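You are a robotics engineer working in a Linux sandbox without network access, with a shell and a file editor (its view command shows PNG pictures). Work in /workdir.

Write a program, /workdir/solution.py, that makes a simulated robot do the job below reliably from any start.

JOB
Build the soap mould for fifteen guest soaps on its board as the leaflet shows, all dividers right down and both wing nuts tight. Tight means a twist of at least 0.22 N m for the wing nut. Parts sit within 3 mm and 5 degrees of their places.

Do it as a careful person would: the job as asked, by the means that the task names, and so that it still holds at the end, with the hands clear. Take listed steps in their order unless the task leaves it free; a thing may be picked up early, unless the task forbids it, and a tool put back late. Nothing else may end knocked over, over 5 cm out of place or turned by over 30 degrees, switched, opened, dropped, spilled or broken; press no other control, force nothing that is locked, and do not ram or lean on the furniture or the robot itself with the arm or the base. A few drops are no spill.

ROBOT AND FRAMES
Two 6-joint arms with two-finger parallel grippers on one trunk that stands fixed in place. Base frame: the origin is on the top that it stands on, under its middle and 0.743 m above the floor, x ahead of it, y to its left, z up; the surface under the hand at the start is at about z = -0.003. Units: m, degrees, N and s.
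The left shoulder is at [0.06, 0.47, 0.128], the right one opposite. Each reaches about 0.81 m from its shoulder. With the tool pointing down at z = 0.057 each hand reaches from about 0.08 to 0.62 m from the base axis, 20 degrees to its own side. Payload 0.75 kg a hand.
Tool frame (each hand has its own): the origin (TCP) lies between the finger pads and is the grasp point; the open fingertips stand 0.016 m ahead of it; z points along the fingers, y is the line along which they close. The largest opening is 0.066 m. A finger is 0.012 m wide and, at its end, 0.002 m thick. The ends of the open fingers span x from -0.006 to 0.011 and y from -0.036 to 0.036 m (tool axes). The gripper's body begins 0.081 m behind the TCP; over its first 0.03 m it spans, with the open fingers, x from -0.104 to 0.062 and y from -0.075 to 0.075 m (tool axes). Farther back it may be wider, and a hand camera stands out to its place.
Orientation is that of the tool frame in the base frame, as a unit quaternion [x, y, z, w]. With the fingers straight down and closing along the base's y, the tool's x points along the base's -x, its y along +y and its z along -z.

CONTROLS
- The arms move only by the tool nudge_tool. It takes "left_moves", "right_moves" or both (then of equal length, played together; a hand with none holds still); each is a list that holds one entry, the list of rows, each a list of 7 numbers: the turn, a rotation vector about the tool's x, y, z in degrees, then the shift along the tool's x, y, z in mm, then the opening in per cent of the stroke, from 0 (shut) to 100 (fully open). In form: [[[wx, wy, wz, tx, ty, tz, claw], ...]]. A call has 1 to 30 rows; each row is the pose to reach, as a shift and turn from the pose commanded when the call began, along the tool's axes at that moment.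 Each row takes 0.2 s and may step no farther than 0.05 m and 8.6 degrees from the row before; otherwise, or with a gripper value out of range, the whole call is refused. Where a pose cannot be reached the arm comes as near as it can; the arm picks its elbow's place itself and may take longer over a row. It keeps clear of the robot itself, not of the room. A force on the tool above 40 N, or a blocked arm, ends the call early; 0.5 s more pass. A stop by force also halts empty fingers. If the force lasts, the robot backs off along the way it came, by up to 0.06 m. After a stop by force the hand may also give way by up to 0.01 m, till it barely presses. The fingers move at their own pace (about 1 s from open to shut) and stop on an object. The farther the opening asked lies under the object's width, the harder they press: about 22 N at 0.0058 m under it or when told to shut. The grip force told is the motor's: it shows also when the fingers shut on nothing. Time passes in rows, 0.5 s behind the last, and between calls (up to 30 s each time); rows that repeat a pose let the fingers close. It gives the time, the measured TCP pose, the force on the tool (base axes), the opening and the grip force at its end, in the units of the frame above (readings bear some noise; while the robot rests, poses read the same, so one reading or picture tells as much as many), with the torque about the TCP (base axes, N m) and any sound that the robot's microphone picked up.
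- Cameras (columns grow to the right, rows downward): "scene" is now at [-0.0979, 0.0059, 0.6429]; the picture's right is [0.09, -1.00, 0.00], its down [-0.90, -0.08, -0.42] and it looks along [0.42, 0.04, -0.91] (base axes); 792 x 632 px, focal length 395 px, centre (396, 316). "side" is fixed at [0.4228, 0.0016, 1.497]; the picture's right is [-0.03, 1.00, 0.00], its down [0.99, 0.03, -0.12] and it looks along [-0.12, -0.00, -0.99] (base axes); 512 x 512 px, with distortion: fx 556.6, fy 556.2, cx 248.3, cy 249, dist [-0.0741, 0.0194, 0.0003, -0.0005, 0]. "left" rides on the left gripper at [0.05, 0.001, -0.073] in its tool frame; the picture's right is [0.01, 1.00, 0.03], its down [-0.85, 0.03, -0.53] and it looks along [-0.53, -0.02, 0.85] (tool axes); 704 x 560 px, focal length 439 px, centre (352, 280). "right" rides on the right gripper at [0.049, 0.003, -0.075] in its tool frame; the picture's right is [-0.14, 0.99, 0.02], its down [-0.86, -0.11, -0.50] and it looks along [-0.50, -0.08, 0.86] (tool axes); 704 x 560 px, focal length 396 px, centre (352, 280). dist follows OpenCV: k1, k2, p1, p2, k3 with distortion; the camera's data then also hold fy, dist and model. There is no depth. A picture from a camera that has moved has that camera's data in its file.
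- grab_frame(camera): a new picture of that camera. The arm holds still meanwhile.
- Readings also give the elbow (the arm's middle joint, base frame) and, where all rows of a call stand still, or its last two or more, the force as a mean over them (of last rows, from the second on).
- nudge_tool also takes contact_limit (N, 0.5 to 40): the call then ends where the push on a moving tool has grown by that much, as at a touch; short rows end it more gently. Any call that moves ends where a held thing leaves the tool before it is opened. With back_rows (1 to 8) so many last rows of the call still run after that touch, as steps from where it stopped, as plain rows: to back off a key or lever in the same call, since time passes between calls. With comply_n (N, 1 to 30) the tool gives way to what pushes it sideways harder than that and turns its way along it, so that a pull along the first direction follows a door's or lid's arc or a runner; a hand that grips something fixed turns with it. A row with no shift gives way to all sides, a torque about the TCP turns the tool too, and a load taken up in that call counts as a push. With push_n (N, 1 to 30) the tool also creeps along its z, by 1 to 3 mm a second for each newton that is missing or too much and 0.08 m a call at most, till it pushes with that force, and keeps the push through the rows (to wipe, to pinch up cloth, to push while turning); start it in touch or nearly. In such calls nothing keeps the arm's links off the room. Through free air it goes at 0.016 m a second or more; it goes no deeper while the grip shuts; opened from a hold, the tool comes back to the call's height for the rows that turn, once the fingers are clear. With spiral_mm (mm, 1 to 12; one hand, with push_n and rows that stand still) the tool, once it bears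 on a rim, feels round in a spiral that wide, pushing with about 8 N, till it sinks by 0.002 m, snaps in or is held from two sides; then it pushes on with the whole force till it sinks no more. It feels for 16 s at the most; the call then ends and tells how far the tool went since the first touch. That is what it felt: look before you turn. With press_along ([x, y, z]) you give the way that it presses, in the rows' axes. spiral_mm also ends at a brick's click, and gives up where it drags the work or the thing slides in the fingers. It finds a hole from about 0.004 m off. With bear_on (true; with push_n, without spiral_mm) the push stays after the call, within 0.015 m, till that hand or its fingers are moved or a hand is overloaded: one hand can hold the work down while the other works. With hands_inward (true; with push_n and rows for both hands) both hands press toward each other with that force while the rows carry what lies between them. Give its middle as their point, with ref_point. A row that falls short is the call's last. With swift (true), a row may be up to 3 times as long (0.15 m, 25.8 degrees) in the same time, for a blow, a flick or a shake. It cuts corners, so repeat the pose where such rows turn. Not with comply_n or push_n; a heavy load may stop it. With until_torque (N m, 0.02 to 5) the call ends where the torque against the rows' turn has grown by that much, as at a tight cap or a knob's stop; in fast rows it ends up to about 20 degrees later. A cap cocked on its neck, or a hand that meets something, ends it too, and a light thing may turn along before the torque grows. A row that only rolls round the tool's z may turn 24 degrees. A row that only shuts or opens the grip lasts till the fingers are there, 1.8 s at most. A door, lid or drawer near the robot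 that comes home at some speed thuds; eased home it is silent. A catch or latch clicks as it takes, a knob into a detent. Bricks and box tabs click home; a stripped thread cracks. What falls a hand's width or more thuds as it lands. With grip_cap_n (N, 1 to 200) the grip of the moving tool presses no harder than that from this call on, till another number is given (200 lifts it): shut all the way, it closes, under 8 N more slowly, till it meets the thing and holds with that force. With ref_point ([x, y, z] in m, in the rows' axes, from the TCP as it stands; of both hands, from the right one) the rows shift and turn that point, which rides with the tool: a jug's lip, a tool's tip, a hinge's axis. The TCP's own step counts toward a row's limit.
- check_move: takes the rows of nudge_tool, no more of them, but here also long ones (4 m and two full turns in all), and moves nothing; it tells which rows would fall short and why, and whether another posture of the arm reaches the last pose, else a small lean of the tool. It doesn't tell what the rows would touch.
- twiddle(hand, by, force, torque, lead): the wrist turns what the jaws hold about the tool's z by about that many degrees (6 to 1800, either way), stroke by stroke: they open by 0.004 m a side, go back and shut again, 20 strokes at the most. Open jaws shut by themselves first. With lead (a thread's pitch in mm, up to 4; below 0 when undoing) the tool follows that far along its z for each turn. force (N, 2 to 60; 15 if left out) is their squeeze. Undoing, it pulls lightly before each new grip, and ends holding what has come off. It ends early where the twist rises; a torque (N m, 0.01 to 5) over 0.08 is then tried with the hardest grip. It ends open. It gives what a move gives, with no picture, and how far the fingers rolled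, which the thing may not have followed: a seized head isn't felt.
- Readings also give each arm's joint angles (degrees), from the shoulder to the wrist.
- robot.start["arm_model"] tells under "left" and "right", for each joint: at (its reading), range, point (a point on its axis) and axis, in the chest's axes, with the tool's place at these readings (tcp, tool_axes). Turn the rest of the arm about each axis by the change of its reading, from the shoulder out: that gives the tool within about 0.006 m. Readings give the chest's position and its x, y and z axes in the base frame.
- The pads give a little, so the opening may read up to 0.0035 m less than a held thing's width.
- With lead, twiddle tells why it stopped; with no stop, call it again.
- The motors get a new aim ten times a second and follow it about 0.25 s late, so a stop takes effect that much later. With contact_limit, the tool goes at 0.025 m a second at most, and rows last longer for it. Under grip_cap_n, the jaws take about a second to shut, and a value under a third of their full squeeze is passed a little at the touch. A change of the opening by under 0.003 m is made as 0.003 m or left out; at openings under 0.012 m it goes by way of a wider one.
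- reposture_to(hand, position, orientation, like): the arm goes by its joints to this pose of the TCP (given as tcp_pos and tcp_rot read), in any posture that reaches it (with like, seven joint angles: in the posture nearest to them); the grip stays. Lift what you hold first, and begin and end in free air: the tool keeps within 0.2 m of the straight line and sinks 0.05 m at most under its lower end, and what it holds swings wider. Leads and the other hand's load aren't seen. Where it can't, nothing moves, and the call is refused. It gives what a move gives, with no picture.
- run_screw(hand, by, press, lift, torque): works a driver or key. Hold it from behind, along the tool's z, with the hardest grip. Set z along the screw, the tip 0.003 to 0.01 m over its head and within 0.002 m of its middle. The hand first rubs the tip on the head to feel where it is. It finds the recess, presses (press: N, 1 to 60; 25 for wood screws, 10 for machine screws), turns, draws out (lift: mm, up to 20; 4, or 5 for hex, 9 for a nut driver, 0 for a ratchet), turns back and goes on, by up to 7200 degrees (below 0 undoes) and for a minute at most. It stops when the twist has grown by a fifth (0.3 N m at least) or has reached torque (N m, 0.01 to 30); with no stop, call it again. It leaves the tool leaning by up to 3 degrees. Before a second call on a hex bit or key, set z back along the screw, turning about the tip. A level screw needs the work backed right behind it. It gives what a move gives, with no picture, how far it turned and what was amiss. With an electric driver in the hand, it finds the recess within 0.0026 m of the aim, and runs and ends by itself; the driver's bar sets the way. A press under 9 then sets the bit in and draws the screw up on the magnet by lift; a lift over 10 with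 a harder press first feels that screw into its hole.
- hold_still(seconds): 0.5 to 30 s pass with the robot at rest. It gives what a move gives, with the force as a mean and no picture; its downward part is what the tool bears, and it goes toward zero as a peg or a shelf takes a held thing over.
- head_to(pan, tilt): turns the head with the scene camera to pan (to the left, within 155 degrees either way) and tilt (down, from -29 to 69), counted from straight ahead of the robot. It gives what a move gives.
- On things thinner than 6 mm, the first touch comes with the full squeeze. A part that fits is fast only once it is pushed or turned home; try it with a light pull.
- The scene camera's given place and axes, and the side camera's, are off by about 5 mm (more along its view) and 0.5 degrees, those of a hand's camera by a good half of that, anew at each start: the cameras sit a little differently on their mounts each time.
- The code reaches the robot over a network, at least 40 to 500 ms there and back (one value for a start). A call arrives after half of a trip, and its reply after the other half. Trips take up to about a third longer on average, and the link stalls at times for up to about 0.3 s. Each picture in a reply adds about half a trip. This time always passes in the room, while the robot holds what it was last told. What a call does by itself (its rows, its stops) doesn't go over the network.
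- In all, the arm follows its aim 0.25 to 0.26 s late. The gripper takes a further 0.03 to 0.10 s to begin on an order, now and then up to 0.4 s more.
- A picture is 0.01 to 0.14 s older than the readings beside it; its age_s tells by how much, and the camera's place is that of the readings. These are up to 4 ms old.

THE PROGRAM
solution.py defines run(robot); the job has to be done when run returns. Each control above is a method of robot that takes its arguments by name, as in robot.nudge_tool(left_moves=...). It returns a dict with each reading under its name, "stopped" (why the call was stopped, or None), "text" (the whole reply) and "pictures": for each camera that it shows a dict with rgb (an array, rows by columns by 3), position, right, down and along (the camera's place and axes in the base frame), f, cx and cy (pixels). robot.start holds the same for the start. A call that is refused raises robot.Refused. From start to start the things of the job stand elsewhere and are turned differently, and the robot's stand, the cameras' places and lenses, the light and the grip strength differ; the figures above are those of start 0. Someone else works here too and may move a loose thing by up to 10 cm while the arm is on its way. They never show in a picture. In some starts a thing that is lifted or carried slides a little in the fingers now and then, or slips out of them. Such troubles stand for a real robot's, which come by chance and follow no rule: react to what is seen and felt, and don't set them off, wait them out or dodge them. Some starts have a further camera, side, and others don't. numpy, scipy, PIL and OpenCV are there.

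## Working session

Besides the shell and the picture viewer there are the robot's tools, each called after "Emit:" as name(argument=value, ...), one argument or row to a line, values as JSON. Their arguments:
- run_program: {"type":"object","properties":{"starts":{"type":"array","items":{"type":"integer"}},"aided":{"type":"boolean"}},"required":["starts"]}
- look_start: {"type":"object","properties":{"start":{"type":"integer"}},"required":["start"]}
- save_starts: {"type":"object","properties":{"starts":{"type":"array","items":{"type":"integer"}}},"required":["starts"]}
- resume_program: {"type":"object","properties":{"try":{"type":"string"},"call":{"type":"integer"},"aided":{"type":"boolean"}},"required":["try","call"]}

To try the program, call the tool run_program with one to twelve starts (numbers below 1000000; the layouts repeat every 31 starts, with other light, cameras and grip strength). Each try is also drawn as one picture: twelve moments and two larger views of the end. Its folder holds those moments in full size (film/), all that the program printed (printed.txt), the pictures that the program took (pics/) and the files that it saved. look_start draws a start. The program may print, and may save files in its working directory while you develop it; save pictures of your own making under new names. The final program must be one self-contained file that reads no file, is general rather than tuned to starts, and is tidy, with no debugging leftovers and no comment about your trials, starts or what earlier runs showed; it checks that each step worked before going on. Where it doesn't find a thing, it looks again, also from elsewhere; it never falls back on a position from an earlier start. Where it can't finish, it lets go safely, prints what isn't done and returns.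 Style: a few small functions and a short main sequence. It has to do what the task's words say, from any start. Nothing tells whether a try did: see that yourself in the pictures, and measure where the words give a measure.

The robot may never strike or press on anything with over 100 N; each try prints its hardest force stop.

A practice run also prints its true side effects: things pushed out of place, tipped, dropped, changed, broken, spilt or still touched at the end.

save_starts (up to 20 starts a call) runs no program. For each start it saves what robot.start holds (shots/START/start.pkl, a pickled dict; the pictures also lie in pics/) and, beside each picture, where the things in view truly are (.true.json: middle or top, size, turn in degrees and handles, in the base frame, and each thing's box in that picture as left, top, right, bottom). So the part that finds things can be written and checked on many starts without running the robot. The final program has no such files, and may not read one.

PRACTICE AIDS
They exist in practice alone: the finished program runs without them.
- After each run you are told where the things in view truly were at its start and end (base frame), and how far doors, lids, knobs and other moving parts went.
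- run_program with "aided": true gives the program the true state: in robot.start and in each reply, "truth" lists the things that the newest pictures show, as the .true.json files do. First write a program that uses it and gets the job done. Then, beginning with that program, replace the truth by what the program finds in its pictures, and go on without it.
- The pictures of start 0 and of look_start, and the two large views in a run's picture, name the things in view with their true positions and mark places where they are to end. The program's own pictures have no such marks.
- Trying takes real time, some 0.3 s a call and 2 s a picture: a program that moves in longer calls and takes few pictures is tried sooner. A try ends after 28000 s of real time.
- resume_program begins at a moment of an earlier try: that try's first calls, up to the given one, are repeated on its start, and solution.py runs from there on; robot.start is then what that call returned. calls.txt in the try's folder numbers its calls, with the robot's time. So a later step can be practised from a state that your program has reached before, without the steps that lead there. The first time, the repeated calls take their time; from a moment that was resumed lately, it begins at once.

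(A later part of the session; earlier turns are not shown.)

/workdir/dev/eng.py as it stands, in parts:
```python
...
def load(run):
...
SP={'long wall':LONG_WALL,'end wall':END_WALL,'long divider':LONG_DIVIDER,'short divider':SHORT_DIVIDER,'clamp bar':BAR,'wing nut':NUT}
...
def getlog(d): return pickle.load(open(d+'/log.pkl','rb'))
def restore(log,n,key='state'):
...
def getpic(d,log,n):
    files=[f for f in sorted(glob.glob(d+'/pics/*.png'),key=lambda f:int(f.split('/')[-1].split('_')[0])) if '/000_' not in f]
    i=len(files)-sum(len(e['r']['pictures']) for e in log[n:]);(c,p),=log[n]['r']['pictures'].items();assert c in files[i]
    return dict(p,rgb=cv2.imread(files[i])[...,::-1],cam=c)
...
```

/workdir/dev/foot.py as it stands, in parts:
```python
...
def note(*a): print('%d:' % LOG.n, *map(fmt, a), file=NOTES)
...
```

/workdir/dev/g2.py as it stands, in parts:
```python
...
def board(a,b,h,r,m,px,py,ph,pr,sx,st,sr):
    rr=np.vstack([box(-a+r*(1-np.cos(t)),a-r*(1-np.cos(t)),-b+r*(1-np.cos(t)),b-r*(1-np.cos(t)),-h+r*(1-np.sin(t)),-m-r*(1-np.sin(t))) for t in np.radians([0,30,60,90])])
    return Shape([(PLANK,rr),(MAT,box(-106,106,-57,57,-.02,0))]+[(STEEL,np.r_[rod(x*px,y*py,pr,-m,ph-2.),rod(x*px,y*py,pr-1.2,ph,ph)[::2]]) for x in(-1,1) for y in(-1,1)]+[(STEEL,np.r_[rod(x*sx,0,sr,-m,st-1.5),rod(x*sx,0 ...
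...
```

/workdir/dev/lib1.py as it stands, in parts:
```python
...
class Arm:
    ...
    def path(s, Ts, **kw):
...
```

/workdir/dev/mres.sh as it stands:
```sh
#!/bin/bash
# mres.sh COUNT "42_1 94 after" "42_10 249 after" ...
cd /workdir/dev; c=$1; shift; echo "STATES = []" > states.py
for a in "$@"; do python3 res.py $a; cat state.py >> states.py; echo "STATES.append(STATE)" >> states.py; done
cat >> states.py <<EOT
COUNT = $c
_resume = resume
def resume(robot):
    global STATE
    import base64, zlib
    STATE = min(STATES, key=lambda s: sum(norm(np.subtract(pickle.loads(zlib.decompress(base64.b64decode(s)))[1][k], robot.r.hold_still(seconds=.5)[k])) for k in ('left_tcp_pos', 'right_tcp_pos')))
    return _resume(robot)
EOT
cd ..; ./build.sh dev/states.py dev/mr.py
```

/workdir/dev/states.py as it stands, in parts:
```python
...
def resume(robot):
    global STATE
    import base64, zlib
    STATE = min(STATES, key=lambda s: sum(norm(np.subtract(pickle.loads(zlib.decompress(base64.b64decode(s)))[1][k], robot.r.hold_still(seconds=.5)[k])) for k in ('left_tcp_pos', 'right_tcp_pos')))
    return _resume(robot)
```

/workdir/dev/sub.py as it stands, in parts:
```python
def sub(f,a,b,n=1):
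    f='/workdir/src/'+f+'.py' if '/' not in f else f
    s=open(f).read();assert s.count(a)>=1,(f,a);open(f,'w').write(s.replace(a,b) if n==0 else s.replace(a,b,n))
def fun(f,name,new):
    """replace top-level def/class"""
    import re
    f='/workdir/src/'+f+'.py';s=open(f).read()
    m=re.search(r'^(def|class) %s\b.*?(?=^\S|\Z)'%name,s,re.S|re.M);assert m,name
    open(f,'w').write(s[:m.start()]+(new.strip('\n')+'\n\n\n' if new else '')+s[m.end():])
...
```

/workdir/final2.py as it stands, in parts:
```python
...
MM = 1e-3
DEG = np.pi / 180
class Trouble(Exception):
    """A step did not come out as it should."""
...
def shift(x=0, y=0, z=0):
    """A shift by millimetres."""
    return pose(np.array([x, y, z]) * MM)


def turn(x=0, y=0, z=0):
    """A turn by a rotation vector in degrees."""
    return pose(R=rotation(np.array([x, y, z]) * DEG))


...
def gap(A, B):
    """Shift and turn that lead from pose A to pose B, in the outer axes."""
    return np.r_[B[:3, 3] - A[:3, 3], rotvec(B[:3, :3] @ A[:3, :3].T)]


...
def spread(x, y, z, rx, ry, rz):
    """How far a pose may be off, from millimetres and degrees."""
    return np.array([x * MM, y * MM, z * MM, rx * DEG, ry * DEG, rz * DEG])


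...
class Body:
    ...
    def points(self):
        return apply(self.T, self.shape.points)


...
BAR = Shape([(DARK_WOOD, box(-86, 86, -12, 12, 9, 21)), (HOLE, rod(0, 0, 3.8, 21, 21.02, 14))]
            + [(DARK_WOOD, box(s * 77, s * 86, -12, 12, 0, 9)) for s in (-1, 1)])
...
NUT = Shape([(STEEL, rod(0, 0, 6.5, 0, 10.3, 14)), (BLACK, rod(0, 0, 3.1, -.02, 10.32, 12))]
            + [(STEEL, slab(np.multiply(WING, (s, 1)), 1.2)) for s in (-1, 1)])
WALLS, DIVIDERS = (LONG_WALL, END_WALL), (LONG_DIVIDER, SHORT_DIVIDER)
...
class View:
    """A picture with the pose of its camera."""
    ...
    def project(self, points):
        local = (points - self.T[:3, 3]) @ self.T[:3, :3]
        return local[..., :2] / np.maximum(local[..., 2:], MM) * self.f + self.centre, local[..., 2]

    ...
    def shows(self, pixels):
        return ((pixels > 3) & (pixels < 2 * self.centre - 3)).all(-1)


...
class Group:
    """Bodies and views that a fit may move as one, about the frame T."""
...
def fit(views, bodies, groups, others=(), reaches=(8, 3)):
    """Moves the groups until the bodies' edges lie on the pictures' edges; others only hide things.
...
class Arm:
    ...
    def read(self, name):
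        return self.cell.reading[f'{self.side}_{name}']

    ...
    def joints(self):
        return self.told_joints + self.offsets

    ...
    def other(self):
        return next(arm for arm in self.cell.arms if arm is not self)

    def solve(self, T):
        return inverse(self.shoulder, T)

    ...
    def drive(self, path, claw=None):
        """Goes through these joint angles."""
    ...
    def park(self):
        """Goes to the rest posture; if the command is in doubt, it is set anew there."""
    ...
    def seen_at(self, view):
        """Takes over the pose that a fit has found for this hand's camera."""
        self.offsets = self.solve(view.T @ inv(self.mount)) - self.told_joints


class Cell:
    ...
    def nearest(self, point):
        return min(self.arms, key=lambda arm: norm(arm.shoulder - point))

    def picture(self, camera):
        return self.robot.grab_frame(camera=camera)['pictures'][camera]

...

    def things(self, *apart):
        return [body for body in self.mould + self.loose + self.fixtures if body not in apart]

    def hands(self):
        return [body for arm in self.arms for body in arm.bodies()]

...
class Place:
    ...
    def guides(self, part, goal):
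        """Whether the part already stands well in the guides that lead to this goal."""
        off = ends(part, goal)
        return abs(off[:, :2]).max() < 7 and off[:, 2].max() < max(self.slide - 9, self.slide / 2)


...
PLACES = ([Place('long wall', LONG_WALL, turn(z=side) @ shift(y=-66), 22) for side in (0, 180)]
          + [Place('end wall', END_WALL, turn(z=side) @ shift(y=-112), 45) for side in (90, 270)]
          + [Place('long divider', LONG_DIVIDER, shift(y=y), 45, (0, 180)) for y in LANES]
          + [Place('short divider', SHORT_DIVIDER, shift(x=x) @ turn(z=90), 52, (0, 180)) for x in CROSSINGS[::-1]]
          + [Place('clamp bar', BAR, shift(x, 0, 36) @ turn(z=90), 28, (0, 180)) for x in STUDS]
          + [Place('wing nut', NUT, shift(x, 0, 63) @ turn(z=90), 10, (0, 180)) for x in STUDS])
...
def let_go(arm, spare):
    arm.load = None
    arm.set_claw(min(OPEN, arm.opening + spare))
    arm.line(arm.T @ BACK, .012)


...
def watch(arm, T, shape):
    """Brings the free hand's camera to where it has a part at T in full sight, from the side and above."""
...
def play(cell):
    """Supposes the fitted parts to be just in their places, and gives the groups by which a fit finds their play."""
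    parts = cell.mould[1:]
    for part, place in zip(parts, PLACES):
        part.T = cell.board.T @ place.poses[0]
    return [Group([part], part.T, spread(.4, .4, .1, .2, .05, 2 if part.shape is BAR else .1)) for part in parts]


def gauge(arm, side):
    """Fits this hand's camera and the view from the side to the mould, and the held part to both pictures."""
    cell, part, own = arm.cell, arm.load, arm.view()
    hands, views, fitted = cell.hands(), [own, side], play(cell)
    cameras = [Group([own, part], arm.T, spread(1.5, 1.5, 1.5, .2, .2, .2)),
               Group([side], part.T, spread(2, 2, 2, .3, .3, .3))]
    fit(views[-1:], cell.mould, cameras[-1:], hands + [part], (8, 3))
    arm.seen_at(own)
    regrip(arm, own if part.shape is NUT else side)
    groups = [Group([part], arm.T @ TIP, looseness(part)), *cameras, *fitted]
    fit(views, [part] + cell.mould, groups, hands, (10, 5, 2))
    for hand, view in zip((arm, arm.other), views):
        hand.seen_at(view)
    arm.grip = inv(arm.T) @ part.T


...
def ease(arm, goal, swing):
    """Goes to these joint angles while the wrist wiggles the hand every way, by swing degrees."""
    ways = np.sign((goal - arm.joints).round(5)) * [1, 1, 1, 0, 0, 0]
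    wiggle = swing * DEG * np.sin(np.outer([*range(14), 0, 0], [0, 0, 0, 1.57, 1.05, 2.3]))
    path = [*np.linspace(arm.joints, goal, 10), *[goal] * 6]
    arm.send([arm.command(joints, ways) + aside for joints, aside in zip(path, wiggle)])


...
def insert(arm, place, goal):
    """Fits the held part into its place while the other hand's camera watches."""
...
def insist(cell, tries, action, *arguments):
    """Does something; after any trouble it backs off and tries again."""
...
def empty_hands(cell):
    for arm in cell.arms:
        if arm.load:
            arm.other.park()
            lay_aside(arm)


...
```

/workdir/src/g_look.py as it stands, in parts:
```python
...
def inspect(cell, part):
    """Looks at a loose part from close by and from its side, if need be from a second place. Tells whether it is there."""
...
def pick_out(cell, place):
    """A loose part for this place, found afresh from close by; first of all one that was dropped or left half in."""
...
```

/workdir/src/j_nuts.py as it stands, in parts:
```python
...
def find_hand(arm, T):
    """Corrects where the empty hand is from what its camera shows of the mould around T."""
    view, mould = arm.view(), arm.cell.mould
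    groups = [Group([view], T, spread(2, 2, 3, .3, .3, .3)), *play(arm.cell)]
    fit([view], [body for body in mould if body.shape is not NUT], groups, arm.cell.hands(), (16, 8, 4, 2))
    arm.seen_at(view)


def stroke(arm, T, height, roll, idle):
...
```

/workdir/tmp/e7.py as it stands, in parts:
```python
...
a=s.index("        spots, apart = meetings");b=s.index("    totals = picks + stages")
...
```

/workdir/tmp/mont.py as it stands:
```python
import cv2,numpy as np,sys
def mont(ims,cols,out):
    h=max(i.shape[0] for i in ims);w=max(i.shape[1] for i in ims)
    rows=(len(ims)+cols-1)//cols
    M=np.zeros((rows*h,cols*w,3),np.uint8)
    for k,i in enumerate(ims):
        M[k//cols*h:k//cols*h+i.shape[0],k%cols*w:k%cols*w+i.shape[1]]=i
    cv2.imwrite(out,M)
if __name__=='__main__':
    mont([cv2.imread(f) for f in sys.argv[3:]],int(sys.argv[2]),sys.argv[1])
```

View /workdir/tmp/m.png

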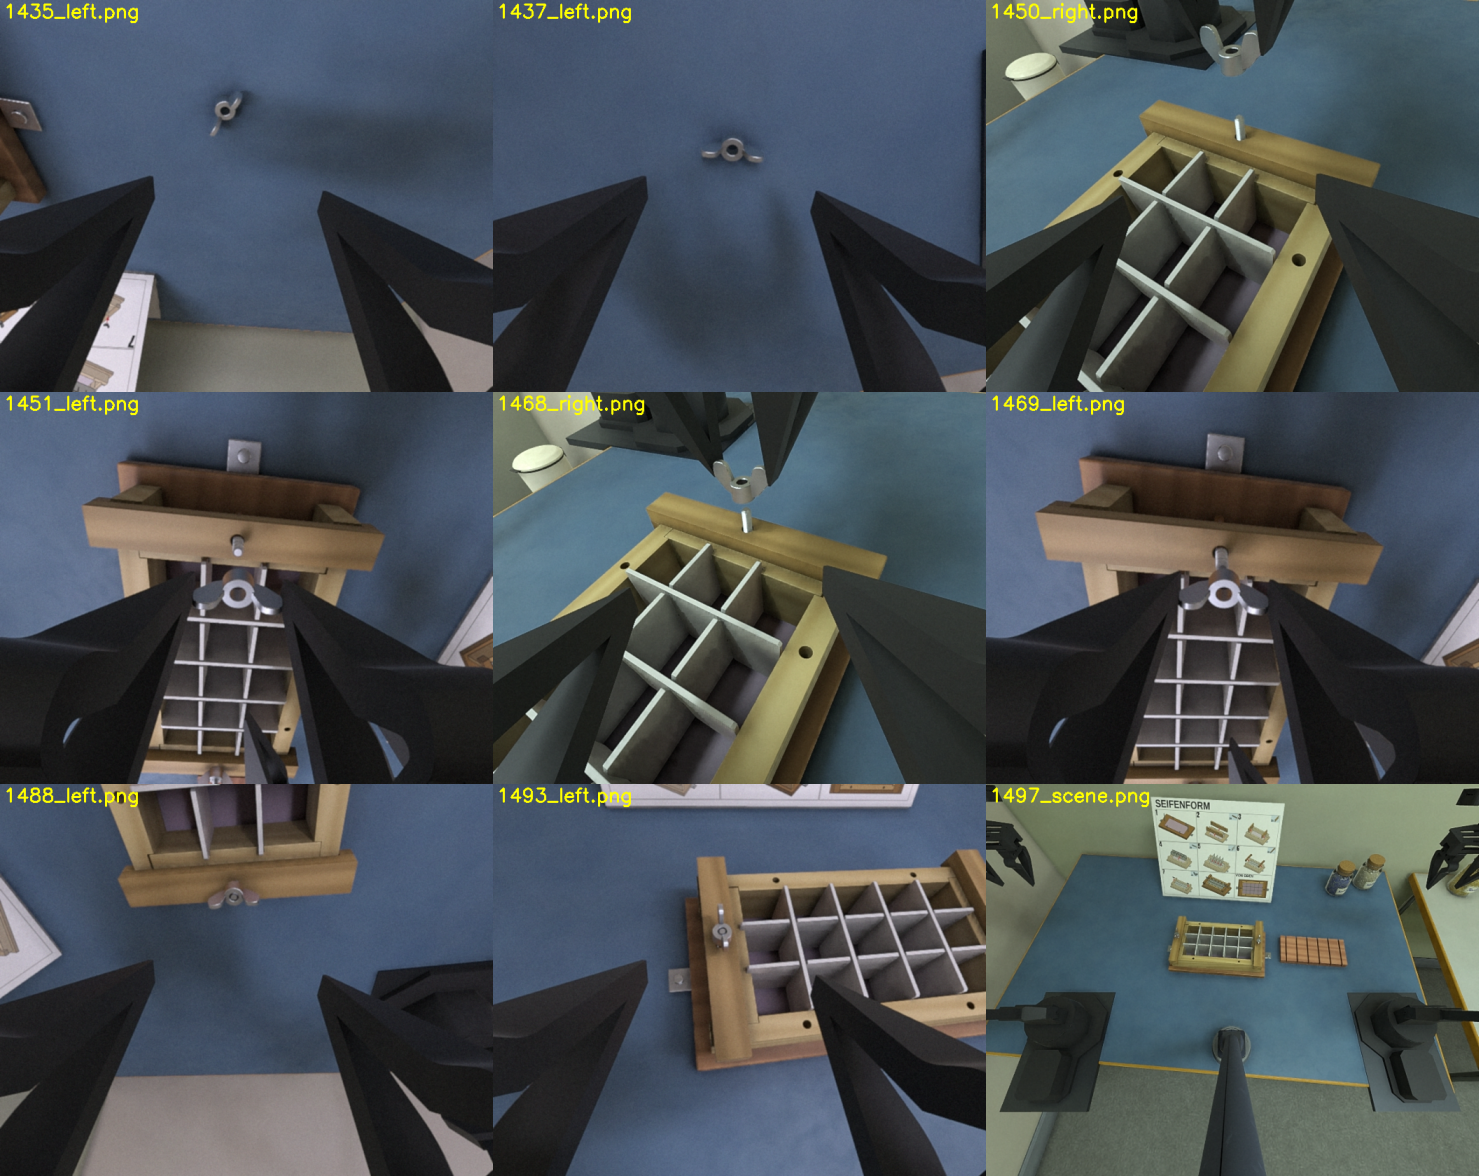

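```bash
cd /workdir && cat dev/res.py; echo ------; cat dev/mr.py; echo ------; cat dev/m0.py; echo ------; cat build.sh; echo -----; ls dev; echo -----; cat dev/sub.py; ls -d runs/055*; ls runs/055_start1000 2>/dev/null
```

```text
"""res.py run_start n : writes dev/state.py for resuming after call n (a grab_frame)"""
import sys,glob,pickle,base64,zlib
a=sys.argv[1];n=int(sys.argv[2])
d=glob.glob('/workdir/runs/%03d_start%s'%(int(a.split('_')[0]),a.split('_')[1]))[0];log=pickle.load(open(d+'/log.pkl','rb'))
last=next(e['r'] for e in log[n::-1] if 'left_tcp_pos' in e['r'])
st=log[n].get('after' if len(sys.argv)>3 else 'state')
open('/workdir/dev/state.py','w').write('STATE = %r\n'%base64.b64encode(zlib.compress(pickle.dumps((log[0]['r'],last,st,n)))))
------
def main(robot):
    cell = resume(robot)
    for place in PLACES[len(cell.mould) - 1:][:COUNT]:
        insist(cell, 10, fetch, cell, place)
        if place.shape is NUT:
            insist(cell, 4, tighten, cell, place)
        cell.setbacks = 0
        cell.picture('scene'); note('DONE', place.name)
------

------
#!/bin/sh
# build.sh [dev main file]
cd /workdir
cat src/*.py > solution.py
if [ -n "$1" ]; then cat dev/foot.py "$@" >> solution.py; fi
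python3 -m py_compile solution.py && wc -l solution.py
-----
an1.py
an2.py
an3.py
an4.py
an5.py
an6.py
an7.py
by.py
ck.py
cl.py
e1.py
e2.py
e3.py
e4.py
e5.py
e6.py
e7.py
e8.py
e9.py
eng.py
f1.py
f2.py
f3.py
f4.py
fl.py
foot.py
g1.py
g2.py
g3.py
g4.py
g5.py
g6.py
gr.py
gs.py
h1.py
h2.py
hn.py
hv.py
j1.py
k1.py
k2.py
lag.py
lf.py
lib0.py
lib1.py
m0.py
m1.py
m2.py
m20.py
m3.py
m4.py
m5.py
m6.py
m7.py
m8.py
m9.py
md.py
mg.py
mn.py
mr.py
mres.sh
n1.py
n2.py
nf.py
np.py
nr.py
nv.py
p1.py
p2.py
p3.py
p4.py
pl.py
pp.py
q1.py
q2.py
q3.py
q4.py
q5.py
q6.py
q7.py
q8.py
q9.py
r1.py
res.py
sl.py
snd.py
st.py
state.py
states.py
sub.py
t.py
tb.sh
tr.py
tu.py
v.py
vis1.py
z.py
-----
def sub(f,a,b,n=1):
    f='/workdir/src/'+f+'.py' if '/' not in f else f
    s=open(f).read();assert s.count(a)>=1,(f,a);open(f,'w').write(s.replace(a,b) if n==0 else s.replace(a,b,n))
def fun(f,name,new):
    """replace top-level def/class"""
    import re
    f='/workdir/src/'+f+'.py';s=open(f).read()
    m=re.search(r'^(def|class) %s\b.*?(?=^\S|\Z)'%name,s,re.S|re.M);assert m,name
    open(f,'w').write(s[:m.start()]+(new.strip('\n')+'\n\n\n' if new else '')+s[m.end():])
def meth(f,name,new):
    import re
    f='/workdir/src/'+f+'.py';s=open(f).read()
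    m=re.search(r'^    def %s\b.*?\n\n(?=    \S|\n|\S|\Z)'%name,s,re.S|re.M);assert m,name
    open(f,'w').write(s[:m.start()]+(new.strip('\n')+'\n\n' if new else '')+s[m.end():])
runs/055_start1012
runs/055_start1013
runs/055_start1021
runs/055_start1022
runs/055_start1023
runs/055_start1025
runs/055_start1026
runs/055_start1029
runs/055_start1031
runs/055_start1035
runs/055_start1073
runs/055_start1104
```

```bash
cd /workdir && cp -r src src_bak6 && grep -n "def leave" -A 24 src/i_move.py && grep -n "def pick_out" -A 26 src/g_look.py && grep -n "def fetch" -A 22 src/k_main.py
```

```text
209:def leave(arm, part, goal):
210-    """Lets go of a part in its place, and makes sure that it stays right down."""
211-    cell, arm.load, arm.lead = arm.cell, None, np.zeros(6)
212-    arm.drive([arm.joints])
213-    let_go(arm, 8)
214-    view, outcomes = arm.other.view(), []
215-    for trial in (Body(part.shape, goal), Body(part.shape, part.T)):
216-        groups = [Group([trial], trial.T, spread(.5, .5, 3, .2, 1, 5 if part.shape is NUT else .3)),
217-                  Group([view], goal, spread(1, 1, 1, .1, .1, .1))]
218-        outcomes.append((fit([view], [trial] + cell.mould, groups, cell.hands(), (6, 3, 2))[0][0], trial.T))
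219-    share, part.T = max(outcomes, key=lambda outcome: outcome[0])
220-    note('LEFT', *push_home.L, share, ends(part, goal)[:, 2])
221-    proud = 6 if part.shape is NUT else min(2.2, .6 + .4 * part.tries) if part.shape in DIVIDERS else 2.2
222-    if share < .5 or ends(part, goal)[:, 2].max() > proud:
223-        raise Trouble('the part has not stayed down in its place')
224-    cell.loose.remove(part)
225-    cell.mould.append(part)
226-    part.T = goal
227-
228-
229-def insert(arm, place, goal):
230-    """Fits the held part into its place while the other hand's camera watches."""
231-    part, above = held(arm), shift(z=place.slide)
232-    arm.other.park()
233-    push_home.L = []
279:def pick_out(cell, place):
280-    """A loose part for this place, found afresh from close by; first of all one that was dropped or left half in."""
281-    goal = (cell.board.T @ place.poses[0])[:3, 3]
282-    for _ in range(9):
283-        search(cell, place.shape)
284-        parts = [body for body in cell.loose if body.shape is place.shape]
285-        if not parts:
286-            break
287-        begun = [body for body in parts
288-                 if body.astray or body.points[:, 2].min() > cell.table + .02 or norm((body.middle - goal)[:2]) < .03]
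289-        part = min(begun or parts, key=lambda body: norm(body.middle - goal) + .15 * (body.tries - body.T[2, 2]))
290-        if not (part.shape is NUT and part.tries > 2) and inspect(cell, part):
291-            return right_way_up(cell, part)
292-        note('LETDOWN', part.middle / MM)
293-        cell.loose.remove(part)
294-        cell.letdowns.append(part)
295-        cell.setbacks += 1
296-    if missing(cell, place.shape):
297-        cell.loose += lost(cell, place.shape)
298-    cell.letdowns.clear()
299-    raise Trouble(f'no {place.name} is to be found')
300-
301-
67:def fetch(cell, place):
68-    """Brings a part into this place; a nut is set on the table until it stands ready for the hand that puts it on."""
69-    empty_hands(cell)
70-    for _ in range(5):
71-        part = pick_out(cell, place)
72-        part.tries += 1
73-        steps = (plan_nut if part.shape is NUT else plan)(cell, part, place)
74-        note('PLAN', place.name, [(a.side, (g @ TIP)[0, 3].round(3), round(np.arccos(-g[2, 2]) / DEG)) for a, g, *_ in steps], steps[0].spare, steps[-1].T[:3, 3] / MM if part.shape is NUT else '')
75-        pick_up(part, steps[0], not place.guides(part, steps[-1].T))
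76-        for giving, taking in zip(steps, steps[1:]):
77-            insist(cell, 3, hand_over, giving, taking)
78-        arm, T = steps[-1].arm, steps[-1].T
79-        if T[2, 3] > cell.board.T[2, 3] - MM:
80-            return insist(cell, 3, insert, arm, place, T)
81-        put_down(arm, T)
82-        part.tries = 0
83-    raise Trouble(f'the {place.name} does not stand up')
84-
85-
86-def build(cell):
87-    """Does the job in the leaflet's order, and yields each place once it is done."""
88-    insist(cell, 2, withdraw, cell)
89-    survey(cell)
```

```bash
cd /workdir && cat dev/foot.py; echo -----; cat dev/eng.py; echo ----; grep -n "PLAN\|LEFT" runs/055_start1012/notes.txt | cut -c1-150; cat dev/lf.py | head -40
```

```text
# ---- dev
import pickle, time, traceback
np.set_printoptions(precision=2, suppress=True, linewidth=220)
NOTES = open('notes.txt', 'w', buffering=1)
def fmt(x):
    if isinstance(x, (list, tuple, np.ndarray)): return '[' + ' '.join(map(fmt, x)) + ']'
    if isinstance(x, (float, np.floating)): return ('%.2f' % x if abs(x) < 1 else '%.1f' % x).replace('0.', '.', int(abs(x) < 1))
    return str(x)
def note(*a): print('%d:' % LOG.n, *map(fmt, a), file=NOTES)
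def sh(g): return np.r_[g[:3] / MM, g[3:] / DEG].round(2)
class Log:
    def __init__(s, robot):
        s.r = robot; s.start = robot.start; s.Refused = robot.Refused; s.log = []; s.n = 0; s.truth = robot.start.get('truth')
        s.add('start', {}, robot.start)
    def add(s, name, kw, r):
        d = dict(r); d['pictures'] = {k: {a: b for a, b in v.items() if a != 'rgb'} for k, v in r['pictures'].items()}
        s.log.append(dict(name=name, kw=kw, r=d))
    def __getattr__(s, name):
        def f(**kw):
            for e in s.log[::-1]:
                if e['name'] != 'grab_frame': break
                e['after'] = state()
            r = getattr(s.r, name)(**kw); s.add(name, kw, r); s.n += 1
            if name == 'grab_frame': s.truth = r.get('truth'); s.log[-1]['state'] = state()
            if r.get('stopped'): note('STOPPED', r['stopped'])
            return r
        return f
SHAPES = {k: v for k, v in list(globals().items()) if isinstance(v, Shape)}
def name_of(b): return next(k for k, v in SHAPES.items() if v is b.shape)
def state():
    c = CELL
    d = dict(table=c.table, **{k: [(name_of(b), b.T.copy()) for b in getattr(c, k)] for k in ('mould', 'loose', 'fixtures')})
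    d['arms'] = [{k: (c.loose.index(v) if v in c.loose else None) if k == 'load' else copy(v) for k, v in vars(a).items() if k != 'cell'} for a in c.arms]
    return d
_init = Cell.__init__
def init(self, robot):
    global CELL
    CELL = self; _init(self, robot)
Cell.__init__ = init
_drive = Arm.drive
def drive(self, path, *a, **k):
    b = self.told_joints
    _drive(self, path, *a, **k)
    LOG.log[-1]['drive'] = dict(side=self.side, before=b, path=np.array(path) - self.offsets, sent=self.sent, after=self.told_joints, k=k)
Arm.drive = drive
_run = globals().get('run')
def run(robot):
    global LOG
    LOG = Log(robot); t = time.time()
    try: globals().get('main', _run)(LOG)
    except Exception: note(traceback.format_exc()[-500:]); print(traceback.format_exc().splitlines()[-1])
    finally:
        LOG.log[-1]['end'] = state(); note('wall', round(time.time() - t), 'cpu', round(time.process_time()), 'clock', CELL.reading['clock'])
        pickle.dump(LOG.log, open('log.pkl', 'wb'))
def resume(robot):
    import base64, zlib
    first, last, st, n = pickle.loads(zlib.decompress(base64.b64decode(STATE)))
    robot.start = first; robot.n = n; robot.log = [dict(name='start', r=first)] + [dict(name='none', r=dict(last, pictures={}))] * n
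    c = Cell(robot); c.first = {k: dict(v, rgb=np.zeros((560, 704, 3), np.uint8)) for k, v in c.first.items()}; c.reading = last; c.table = st['table']
    for k in ('mould', 'loose', 'fixtures'): setattr(c, k, [Body(SHAPES[a], T) for a, T in st[k]])
    c.board = c.mould[0]
    for a, d in zip(c.arms, st['arms']):
        vars(a).update(d); a.load = None if d['load'] is None else c.loose[d['load']]
    return c
-----
import sys,glob,pickle,json,time,os
sys.path.insert(0,'/workdir/tmp')
from mont import mont
if os.path.exists('/workdir/tmp/m.png'): os.remove('/workdir/tmp/m.png')
for f in sorted(glob.glob('/workdir/src/*.py')): exec(compile(open(f).read(),f,'exec'))
np.set_printoptions(precision=2,suppress=True,linewidth=200)
def load(run):
    log=pickle.load(open(run+'/log.pkl','rb'))
    files=[f for f in sorted(glob.glob(run+'/pics/*.png'),key=lambda f:int(f.split('/')[-1].split('_')[0])) if '/000_' not in f]
    V=[];last=log[0]['r'];i=0
    for n,e in enumerate(log[1:]):
        if 'clock' in e['r']: last=e['r']
        for c,p in e['r']['pictures'].items():
            v=dict(p);v['cam']=c;v['file']=files[i];i+=1;assert c in v['file']
            v['last']=last;v['n']=n+1
            v['rgb']=cv2.imread(v['file'])[...,::-1];v['truth']=e['r'].get('truth');V.append(v)
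    return log,V
def draw(view,bodies,others=(),crop=None,s=2,gam=1):
    e=Edges(view,bodies,others);e.search(3);_,b=e.match(np.zeros(len(e.points)),1.5)
    x0,y0,x1,y1=crop or (0,0,*view.rgb.shape[1::-1])
    im=cv2.resize((255*(view.rgb[y0:y1,x0:x1,::-1]/255)**gam).astype(np.uint8),None,fx=s,fy=s,interpolation=cv2.INTER_CUBIC)
    for p,k in zip(e.pixels,b):
        cv2.circle(im,tuple(np.round((((p-[x0,y0]+.5)*s-.5)*8)).astype(int).tolist()),8 if s>1.5 else 5,(0,255,0) if k>.2 else (0,0,255),-1,cv2.LINE_AA,3)
    return im
def sh(g): return np.r_[g[:3]/MM,g[3:]/DEG].round(2)
from scipy.spatial import cKDTree
def refine(make,par,items,reaches=(6,4,3,2,2),sig=1.,hide=None):
    """items: list of (view, [poses of the body], groups maker, others)"""
    names=list(par);p=np.array([par[k] for k in names],float);p0=p.copy()
    for reach in reaches:
        S=make(**dict(zip(names,p)));dS=[(make(**dict(zip(names,p+1e-4*e))).points-S.points)/1e-4 for e in np.eye(len(p))]
        tree=cKDTree(S.points);rows=[]
        groups=[]
        for it in items: groups+=[g for g in it[3] if g not in groups]
        sets=[];Js=[]
        for view,mine,rest,_,others in items:
            for b in mine: b.shape=S
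            e=Edges(view,mine+rest,others);e.search(reach)
            Jp=np.zeros((len(e.points),len(p)))
            for k,b in enumerate(mine):
                m=e.owner==k;idx=tree.query(apply(inv(b.T),e.points[m]))[1]
                for j,d in enumerate(dS): Jp[m,j]=((view.project(e.points[m]+1e-3*d[idx]@b.T[:3,:3].T)[0]-e.pixels[m])*e.across[m]).sum(1)/1e-3*sig
            sets.append(e);Js.append(np.c_[Jp,e.slopes(mine+rest,groups)])
        J=np.vstack(Js);worth=np.concatenate([e.worth for e in sets]);step=np.zeros(J.shape[1])
        tot=np.r_[(p-p0)/sig,np.concatenate([getattr(g,'tot',np.zeros(6)) for g in groups])]
        for width in np.geomspace(reach,.7,10):
            found,belief=np.hstack([e.match(s@step,width) for e,s in zip(sets,Js)])
            W=J.T*(belief*worth/max(.5,width/2)**2);H=W@J+np.eye(len(step));step=np.linalg.solve(H,W@found-tot)
        p+=step[:len(p)]*sig
        for g,s in zip(groups,step[len(p):].reshape(-1,6)): g.move(s);g.tot=getattr(g,'tot',0)+s
    sd=np.sqrt(np.diag(inv(H)))*sig
    print(' '.join('%s=%.2f(%.2f)'%t for t in zip(names,p,sd)),'res',np.median(abs(found-J@step)[belief>.2]).round(2),'share',(belief>.2).mean().round(2))
    return dict(zip(names,p))
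def tcp(r,s): return pose(r[s+'_tcp_pos'],Rotation.from_quat(r[s+'_tcp_rot']).as_matrix())
SH={'left':np.array([.06,.47,.128]),'right':np.array([.06,-.47,.128])}
def jr(r,s): return np.radians(r[s+'_joint angles'])[[0,1,3,4,5,6]]*([1]*6 if s=='right' else [-1,1,1,-1,1,-1])
def wire(view,bodies,gam=.6,col=(0,255,0)):
    im=(255*(view.rgb[...,::-1]/255)**gam).astype(np.uint8).copy()
    for b in bodies:
        p,f=view.project(apply(b.T,b.shape.points))
        for q in p[(f>.02)&view.shows(p)]: im[int(q[1]+.5),int(q[0]+.5)]=col
    return im
SP={'long wall':LONG_WALL,'end wall':END_WALL,'long divider':LONG_DIVIDER,'short divider':SHORT_DIVIDER,'clamp bar':BAR,'wing nut':NUT}
def scenes(start=False):
    for d in sorted(glob.glob('/workdir/runs/008*'))+['/workdir/runs/007_start0']:
        log=pickle.load(open(d+'/log.pkl','rb'));p=dict(log[4]['r']['pictures']['scene']);p['rgb']=cv2.imread(sorted(glob.glob(d+'/pics/*scene.png'))[-1])[...,::-1]
        yield d.split('start')[1],View(p,camera_pose(p)),log[4]['r']['truth'],log[6]['state']['mould'][0][1] if 'state' in log[6] else log[-1]['end']['mould'][0][1],[]
    if start:
        B=pickle.load(open('/workdir/tmp/boards2.pkl','rb'))
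        for i in (1,5,6,7,10,11,14,15,17,18,19,20,22,23,24,25,27,29):
            r=pickle.load(open(f'/workdir/shots/{i}/start.pkl','rb'));p=r['pictures']['scene']
            yield 's%d'%i,View(p,camera_pose(p)),json.load(open(f'/workdir/shots/{i}/pics/000_scene.true.json'))['things'],B[i],[]
SHAPES={k:v for k,v in list(globals().items()) if isinstance(v,Shape)}
def name_of(b): return next(k for k,v in SHAPES.items() if v is b.shape)
class Fake:
    def __init__(s,r): s.start=r
def getlog(d): return pickle.load(open(d+'/log.pkl','rb'))
def restore(log,n,key='state'):
    c=Cell(Fake(log[0]['r']));st=log[n][key]
    c.reading=next(e['r'] for e in log[n::-1] if 'left_tcp_pos' in e['r'])
    c.table=st['table']
    for k in('mould','loose','fixtures'): setattr(c,k,[Body(SHAPES[a],T) for a,T in st[k]])
    c.board=c.mould[0] if c.mould else None
    for a,d in zip(c.arms,st['arms']):
        vars(a).update(d);a.load=None if d['load'] is None else c.loose[d['load']]
    return c
def getpic(d,log,n):
    files=[f for f in sorted(glob.glob(d+'/pics/*.png'),key=lambda f:int(f.split('/')[-1].split('_')[0])) if '/000_' not in f]
    i=len(files)-sum(len(e['r']['pictures']) for e in log[n:]);(c,p),=log[n]['r']['pictures'].items();assert c in files[i]
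    return dict(p,rgb=cv2.imread(files[i])[...,::-1],cam=c)
def note(*a): pass
----
1:46: PLAN long wall [[left .00 0]] 14 
2:89: LEFT 5/0 -0/11 .85 [-.55 -.09]
4:203: PLAN long wall [[left .00 0]] 14 
5:247: LEFT no 4/-1 -0/14 .99 [-.22 .16]
7:252: PLAN end wall [[left .02 15]] 14 
8:296: LEFT 30/-2 19/4 8/6 -1/10 .95 [-.40 -.22]
10:301: PLAN end wall [[right .02 15]] 14 
11:339: LEFT 29/1 18/4 7/4 -0/10 .99 [-.08 .07]
13:343: PLAN long divider [[right .00 0]] 14 
14:398: LEFT no 34/8 24/4 15/6 4/7 -0/9 .94 [.16 -.18]
16:405: PLAN long divider [[right .00 0]] 14 
17:455: LEFT no 39/1 26/4 16/8 6/10 0/20 .92 [.11 -.07]
19:486: PLAN short divider [[right .01 30]] 14 
20:536: LEFT 38/4 31/2 24/11 14/5 2/9 -0/8[.53 .35] .98 [-.27 -.81]
22:599: PLAN short divider [[right .00 0]] 14 
23:653: LEFT no 44/1[-.16 .18] 33/5 24/7 11/4 0/9 .97 [.50 .33]
25:728: PLAN short divider [[right .00 0]] 14 
26:781: LEFT 37/9 29/10 18/5 9/9 -0/20 .94 [-.44 -.41]
28:836: PLAN short divider [[right .00 0]] 14 
29:880: LEFT 38/10 30/8 22/11 10/9 -0/10 .93 [-.14 -.46]
31:892: PLAN clamp bar [[left -.02 30] [right .00 30]] 14 
32:949: LEFT 13/4 1/3 .97 [.24 -.90]
34:959: PLAN clamp bar [[left .00 0]] 14 
35:999: LEFT 14/4 2/2 -0/16 .90 [-.42 -.24]
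37:1003: PLAN wing nut [[left -.00 75]] 14 [360.0 400.0 -9.8]
38:1037: PLAN wing nut [[left .00 0]] 14 [120.0 80.0 -9.8]
39:1057: PLAN wing nut [[right .00 0]] 14 [271.2 -110.1 70.2]
40:1098: LEFT -0/16 .94 [-.01 -.12]
45:1274: PLAN wing nut [[left -.00 75]] 14 [360.0 400.0 -9.8]
46:1294: PLAN wing nut [[left .00 0]] 14 [259.0 143.6 70.2]
47:1332: LEFT 0/19 .84 [-.15 .68]
from eng import *
from multiprocessing import Pool
S=pickle.load(open('/workdir/tmp/overviews.pkl','rb'))
def job(i):
    p,r0,r,t=S[i];c=Cell(Fake(r0));c.reading=r;v=View(p,camera_pose(p));ok=find_fixtures(c,v)
    L=[b for b in c.fixtures if b.shape is LEAFLET]
    return i,ok,[(b.middle[:2]/MM).round().tolist()+[round(np.arctan2(b.T[1,0],b.T[0,0])/DEG)] for b in L],cv2.resize(cv2.dilate(wire(v,L,gam=1),np.ones((2,2)))[:300,100:700],None,fx=.4,fy=.4,interpolation=cv2.INTER_AREA)
Clues.find=lambda *a,**k:(None,0)
R=Pool(2).map(job,sorted(S))
print(*[(r[0],*r[2]) for r in R]);mont([r[3] for r in R],6,'/workdir/tmp/m.png')
```

```bash
cd /workdir/dev && cat > c1.py <<'EOF'
from eng import *
from multiprocessing import Pool
import re
def sound(cell, view, shape, guesses):
    outcomes = []
    for trial in (Body(shape, T) for T in guesses):
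        groups = [Group([trial], trial.T, spread(.5, .5, 3, .2, 1, 5 if shape is NUT else .3))]
        s,c=fit([view], [trial], groups, cell.mould + cell.hands(), (6, 3, 2))
        outcomes.append((s[0], trial.T,c[0]))
    return max(outcomes, key=lambda outcome: outcome[0])
def job(d):
    log=getlog(d);out=[]
    for l in open(d+'/notes.txt'):
        if ' LEFT ' not in l: continue
        n=int(l.split(':')[0]);c=restore(log,n);p=getpic(d,log,n);arm=next(a for a in c.arms if a.side==p['cam'])
        k=len(c.mould)-1
        v=View(p,arm.T@arm.mount)
        for j in (0,1):
            if k+j>=len(PLACES): break
            pl=PLACES[k+j];goal=c.board.T@pl.poses[0]
            if j: c.mould.append(Body(PLACES[k].shape,c.board.T@PLACES[k].poses[0]))
            fit([v],c.mould,[Group([v],goal,spread(1,1,1,.1,.1,.1))],c.hands()+([] if j else [Body(pl.shape,goal)]),(6,3,2))
            if not v.shows(v.project(goal[:3,3])[0]): continue
            g=[goal@shift(z=z)@turn(z=y) for z in range(0,pl.slide,4) for y in range(0,180,15 if pl.shape is NUT else 180)]
            s,T,cnt=sound(c,v,pl.shape,g)
            out.append((pl.name,j,round(s,2),round((inv(goal)@T)[2,3]/MM),round(cnt)))
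    return out
R=sum(Pool(4).map(job,sorted(glob.glob('/workdir/runs/055_*'))),[])
for name in SP:
    for j in (0,1):
        r=sorted([x[2:] for x in R if x[:2]==(name,j)],reverse=bool(j))
        print(name,'absent' if j else 'there',len(r),' '.join('%.2f/%d/%d'%x for x in r[:7]), '' if j else [x for x in r if abs(x[1])>2])
EOF
nproc; time python3 c1.py
```

```text
2
long wall there 24 0.78/0/285 0.80/0/306 0.81/-1/309 0.85/0/266 0.88/0/289 0.88/0/306 0.89/0/286 []
long wall absent 6 0.26/12/134 0.24/16/102 0.17/22/90 0.16/21/51 0.15/25/101 0.14/13/120 
end wall there 24 0.94/-1/154 0.94/0/134 0.95/0/118 0.96/-1/107 0.96/-1/155 0.96/0/141 0.96/0/146 []
end wall absent 13 0.45/10/33 0.36/16/78 0.29/0/102 0.26/10/67 0.22/0/30 0.18/40/92 0.18/39/152 
long divider there 24 0.83/0/289 0.84/0/278 0.87/0/222 0.87/0/256 0.89/0/252 0.90/-1/251 0.90/0/248 []
long divider absent 19 0.52/34/239 0.46/21/219 0.39/45/232 0.39/24/224 0.36/24/141 0.34/24/157 0.32/37/108 
short divider there 52 0.85/1/99 0.88/3/86 0.89/-1/73 0.89/0/66 0.89/0/76 0.89/0/76 0.91/0/74 [(np.float64(0.88), 3, 86), (np.float64(0.97), 3, 80)]
short divider absent 51 0.59/20/53 0.53/17/51 0.44/22/63 0.44/20/58 0.43/25/14 0.42/37/75 0.41/23/59 
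clamp bar there 24 0.54/-1/173 0.62/0/186 0.65/0/147 0.67/0/156 0.69/-1/157 0.76/-1/168 0.80/0/126 []
clamp bar absent 15 0.77/2/17 0.41/10/152 0.35/1/128 0.34/6/145 0.34/2/114 0.33/18/84 0.33/7/136 
wing nut there 24 0.82/0/157 0.83/0/155 0.85/0/159 0.85/0/160 0.86/0/154 0.86/0/162 0.87/0/145 []
wing nut absent 0  
real	1m44.696s
user	3m25.168s
sys	0m0.472s
```

```bash
cd /workdir/dev && cat > c2.py <<'EOF'
exec(open('c1.py').read().split('def job')[0])
def job(d):
    log=getlog(d);out=[]
    for l in open(d+'/notes.txt'):
        if ' LEFT ' not in l: continue
        n=int(l.split(':')[0]);c=restore(log,n);k=len(c.mould)-1
        if PLACES[k].shape is not BAR: continue
        p=getpic(d,log,n);arm=next(a for a in c.arms if a.side==p['cam'])
        v=View(p,arm.T@arm.mount);pl=PLACES[k+2];goal=c.board.T@pl.poses[0]
        c.mould.append(Body(BAR,c.board.T@PLACES[k].poses[0]))
        fit([v],c.mould,[Group([v],goal,spread(2,2,3,.3,.3,.3)),*play(c)],c.hands(),(16,8,4,2))
        g=[goal@shift(z=z)@turn(z=y) for z in range(0,pl.slide,4) for y in range(0,180,15)]
        s,T,cnt=sound(c,v,NUT,g);out.append((float(round(s,2)),round((inv(goal)@T)[2,3]/MM),round(cnt)))
    return out
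print(sorted(sum(Pool(2).map(job,sorted(glob.glob('/workdir/runs/055_*'))),[]),reverse=True))
EOF
python3 c2.py
```

```text
[(0.62, 5, 120), (0.56, 9, 115), (0.55, 0, 129), (0.52, 5, 116), (0.5, 5, 121), (0.49, 3, 131), (0.44, 0, 133), (0.42, -2, 115), (0.41, -3, 116), (0.36, -1, 139), (0.36, -1, 107), (0.35, -2, 113), (0.34, -1, 111), (0.33, 0, 129), (0.32, 0, 125), (0.31, 0, 136), (0.29, 1, 125), (0.28, -1, 114), (0.27, 0, 117), (0.27, -2, 98), (0.26, 1, 141), (0.25, -1, 154), (0.25, -1, 99), (0.22, 0, 110)]
```

```bash
cd /workdir/dev && cat > /workdir/tmp/ed.py <<'EOF'
import sys; sys.path.insert(0,'/workdir/dev')
from sub import *
sub('f_arm','''    def things(self, *apart):''','''    def build_in(self, part, goal):
        self.loose.remove(part)
        self.mould.append(part)
        part.T = goal

    def things(self, *apart):''')
sub('i_move','''    cell.loose.remove(part)
    cell.mould.append(part)
    part.T = goal
''','''    cell.build_in(part, goal)


def caught(cell, part, place):
    """Looks whether a part that was missed above its place has stayed in its guides, and finds it there."""
    goal, outcomes = cell.board.T @ place.poses[0], []
    arm = cell.nearest(goal[:3, 3]).other
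    arm.other.park()
    watch(arm, shift(z=place.slide / 2) @ goal, part.shape)
    view = find_hand(arm, goal)
    for z, yaw in product(range(0, place.slide, 4), range(0, 180, 15 if part.shape is NUT else 180)):
        trial = Body(part.shape, goal @ shift(z=z) @ turn(z=yaw))
        (share,), (count,) = fit([view], [trial], [guided(trial)], cell.mould + cell.hands(), (6, 3, 2))
        outcomes.append((share * (count > 50), trial.T))
    share, T = max(outcomes, key=lambda outcome: outcome[0])
    note('CAUGHT', share, sh(gap(goal, T)))
    if share > .72:
        part.T = T
    return share > .72
''')
sub('i_move','''        groups = [Group([trial], trial.T, spread(.5, .5, 3, .2, 1, 5 if part.shape is NUT else .3)),
                  Group([view], goal, spread(1, 1, 1, .1, .1, .1))]
''','''        groups = [guided(trial), Group([view], goal, spread(1, 1, 1, .1, .1, .1))]
''')
sub('i_move','''def leave(arm, part, goal):''','''def guided(part):
    """The group by which a fit moves a part that stands in its guides."""
    return Group([part], part.T, spread(.5, .5, 3, .2, 1, 5 if part.shape is NUT else .3))


def leave(arm, part, goal):''')
sub('j_nuts','''(16, 8, 4, 2))
    arm.seen_at(view)
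''','''(16, 8, 4, 2))
    arm.seen_at(view)
    return view
''')
sub('j_nuts','''shows of the mould around T."""''','''shows of the mould around T. Gives that view."""''')
sub('g_look','''        begun = [body for body in parts
                 if body.astray or body.points[:, 2].min() > cell.table + .02 or norm((body.middle - goal)[:2]) < .03]
''','''        above = [body for body in parts if norm((body.middle - goal)[:2]) < .03]
        begun = [body for body in parts if body in above or body.astray or body.points[:, 2].min() > cell.table + .02]
''')
sub('g_look','''        if not (part.shape is NUT and part.tries > 2) and inspect(cell, part):
''','''        trusted = part.shape is not NUT or part.tries < 3
        if trusted and inspect(cell, part) or part in above and caught(cell, part, place):
''')
sub('k_main','''    empty_hands(cell)
    for _ in range(5):
        part = pick_out(cell, place)
''','''    empty_hands(cell)
    goal = cell.board.T @ place.poses[0]
    for _ in range(5):
        part = pick_out(cell, place)
        if part.shape is NUT and norm(gap(part.T, goal)[:3]) < 5 * MM:  # it has slipped on to its stud
            return cell.build_in(part, goal)
''')
EOF
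python3 /workdir/tmp/ed.py; grep -n "def find_hand" -A 10 ../src/j_nuts.py; for d in ../runs/055_start10{12,13,21,22}; do echo $d; grep "PLAN" $d/notes.txt | cut -c1-100 | awk '{printf "%s%s_%s ", $1,$3,$4}'; echo; grep -c check_move $d/calls.txt; done
```

```text
113:def find_hand(arm, T):
114-    """Corrects where the empty hand is from what its camera shows of the mould around T. Gives that view."""
115-    view, mould = arm.view(), arm.cell.mould
116-    groups = [Group([view], T, spread(2, 2, 3, .3, .3, .3)), *play(arm.cell)]
117-    fit([view], [body for body in mould if body.shape is not NUT], groups, arm.cell.hands(), (16, 8, 4, 2))
118-    arm.seen_at(view)
119-    return view
120-
121-
122-def stroke(arm, T, height, roll, idle):
123-    """Grips the nut by its hub and turns it by half a turn, pressing lightly. Tells whether it has become tight.
../runs/055_start1012
46:long_wall 203:long_wall 252:end_wall 301:end_wall 343:long_divider 405:long_divider 486:short_divider 599:short_divider 728:short_divider 836:short_divider 892:clamp_bar 959:clamp_bar 1003:wing_nut 1037:wing_nut 1057:wing_nut 1274:wing_nut 1294:wing_nut 
344
../runs/055_start1013
49:long_wall 106:long_wall 145:end_wall 220:end_wall 293:long_divider 359:long_divider 426:short_divider 521:short_divider 622:short_divider 725:short_divider 782:clamp_bar 1058:clamp_bar 1114:wing_nut 1141:wing_nut 1163:wing_nut 1382:wing_nut 1401:wing_nut 
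362
../runs/055_start1021
55:long_wall 119:long_wall 167:end_wall 208:end_wall 257:long_divider 312:long_divider 382:short_divider 453:short_divider 520:short_divider 658:short_divider 777:short_divider 877:clamp_bar 922:clamp_bar 1106:wing_nut 1125:wing_nut 1148:wing_nut 1168:wing_nut 1383:wing_nut 1403:wing_nut 
389
../runs/055_start1022
50:long_wall 116:long_wall 160:end_wall 204:end_wall 277:long_divider 366:long_divider 481:short_divider 614:short_divider 745:short_divider 856:short_divider 943:clamp_bar 1051:clamp_bar 1255:wing_nut 1287:wing_nut 1322:wing_nut 1346:wing_nut 1574:wing_nut 1592:wing_nut 
603
```

```bash
cd /workdir/dev && cat > /workdir/tmp/ed.py <<'EOF'
import sys; sys.path.insert(0,'/workdir/dev')
from sub import *
fun('j_nuts','find_hand','')
sub('i_move','''def gauge(arm, side):''','''def find_hand(arm, T):
    """Corrects where the empty hand is from what its camera shows of the mould around T. Gives that view."""
    view, mould = arm.view(), arm.cell.mould
    groups = [Group([view], T, spread(2, 2, 3, .3, .3, .3)), *play(arm.cell)]
    fit([view], [body for body in mould if body.shape is not NUT], groups, arm.cell.hands(), (16, 8, 4, 2))
    arm.seen_at(view)
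    return view


def gauge(arm, side):''')
EOF
python3 /workdir/tmp/ed.py
cat > mc.py <<'EOF'
_enter = enter
DROPPED = []
def enter(arm, mouth):
    ok = _enter(arm, mouth)
    part = arm.load
    if ok and len(arm.cell.mould) not in DROPPED:
        DROPPED.append(len(arm.cell.mould))
        if part.shape is NUT: arm.drive([arm.joints + [0, 0, 0, 0, 0, (50 if len(arm.cell.mould) % 2 else 85) * DEG * -np.sign(arm.joints[5])]])
        else: ease(arm, arm.solve(mouth @ shift(z=-16) @ inv(arm.grip)), .3); ease(arm, arm.solve(mouth @ shift(z=-26 if part.shape in DIVIDERS else -16) @ inv(arm.grip)), .3)
        let_go(arm, 8); part.T = shift(z=45) @ part.T
        note('TEST let go'); raise Trouble('test')
    return ok
def main(robot):
    cell = resume(robot)
    for place in PLACES[len(cell.mould) - 1:][:COUNT]:
        insist(cell, 10, fetch, cell, place)
        if place.shape is NUT:
            insist(cell, 4, tighten, cell, place)
        cell.setbacks = 0
        cell.picture('scene'); note('DONE', place.name)
EOF
cd /workdir; python3 - <<'EOF'
import pickle
for s,ns in ((1012,[836]),(1013,[106]),(1021,[1168]),(1022,[1346])):
    log=pickle.load(open(f'runs/055_start{s}/log.pkl','rb'))
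    for n in ns: print(s,n,[k for k in range(n,n-200,-1) if log[k]['name']=='grab_frame'][:1])
EOF
```

```text
1012 836 [786]
1013 106 [102]
1021 1168 [1167]
1022 1346 [1344]
```

```bash
cd /workdir && sed 's#dev/mr.py#dev/mc.py#' dev/mres.sh > dev/mresc.sh && chmod +x dev/mresc.sh && dev/mresc.sh 5 "55_1012 786 after" "55_1013 102 after" "55_1021 1167 after" "55_1022 1344 after"; sed -n '786p' runs/055_start1012/calls.txt; sed -n 1167p runs/055_start1021/calls.txt; cat dev/tb.sh
```

```text
1965 solution.py
786 1292.3 s grab_frame
1167 1907.5 s grab_frame
#!/bin/bash
# tb.sh 036 : troubles per start
for d in /workdir/runs/$1*; do echo -n "== ${d#*start} "; grep -E "TROUBLE|LETDOWN|ROOM|Error" $d/notes.txt | grep -v "no longer in the hand" | sed 's/TROUBLE //; s/stopped in row [0-9]* //' | cut -c1-62 | awk '{k=$4$5$6$7; if (k==p) next; p=k; print}' | tr '\n' ';'; echo; done
```

Emit:
resume_program(
  try="055_start1021",
  call=1167,
)

```text
start 1021: the program ran to its end; ended at 2930 s after 499 calls; force stops 0; side effects: none; picture: runs/057_start1021/film.png
truly, at the start (base frame, m): long wall middle [0.351, 0.224, 0.017], turned -6.0 degrees; end wall middle [0.442, 0.018, 0.017], turned 66.0 degrees; long wall middle [0.375, 0.263, 0.017], turned -7.0 degrees; end wall middle [0.379, -0.171, 0.017], turned 177.0 degrees; long divider middle [0.297, -0.221, 0.024], turned -8.0 degrees; long divider middle [0.293, -0.257, 0.024], turned -8.0 degrees; short divider middle [0.288, -0.292, 0.024], turned -8.0 degrees; short divider middle [0.283, -0.328, 0.024], turned -8.0 degrees; short divider middle [0.278, -0.364, 0.024], turned -8.0 degrees; short divider middle [0.273, -0.399, 0.024], turned -8.0 degrees; clamp bar middle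 [0.492, 0.298, 0.005], turned -98.0 degrees; clamp bar middle [0.4, 0.523, 0.005], turned -151.0 degrees; wing nut middle [0.31, 0.362, 0.001], turned -25.0 degrees; wing nut middle [0.184, 0.351, 0.001], turned -149.0 degrees; leaflet middle [0.64, -0.025, 0.127], turned -101.0 degrees; cornflower jar middle [0.553, -0.485, 0.051], turned -106.0 degrees
truly, at the end (base frame, m): long wall middle [0.369, -0.004, 0.033], turned -98.0 degrees; end wall middle [0.318, 0.117, 0.033], turned -8.0 degrees; long wall middle [0.238, 0.014, 0.033], turned 82.0 degrees; end wall middle [0.289, -0.106, 0.033], turned 172.0 degrees; long divider middle [0.323, 0.004, 0.036], turned 82.0 degrees; long divider middle [0.284, 0.009, 0.036], turned 82.0 degrees; short divider middle [0.312, 0.07, 0.036], turned -8.0 degrees; short divider middle [0.306, 0.027, 0.036], turned -8.0 degrees; short divider middle [0.301, -0.015, 0.036], turned -8.0 degrees; short divider middle [0.295, -0.058, 0.036], turned -8.0 degrees; clamp bar middle [0.286, -0.121, 0.057], turned -98.0 degrees; clamp bar middle [0.321, 0.131, 0.057], turned -97.0 degrees; wing nut middle [0.32, 0.131, 0.077], turned 32.0 degrees; wing nut middle [0.286, -0.121, 0.077], turned 131.0 degrees; leaflet middle [0.64, -0.025, 0.127], turned -101.0 degrees; cornflower jar middle [0.553, -0.485, 0.051], turned -106.0 degrees
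Trying again: test.
Trying again: the part is no longer in the hand.
Trying again: the part is no longer in the hand.
Trying again: stopped in row 3 (right hand): the held thing left the tool; the commanded pose is now the measured one.
Trying again: test.
Trying again: the part is no longer in the hand.
Trying again: the part is no longer in the hand.
```

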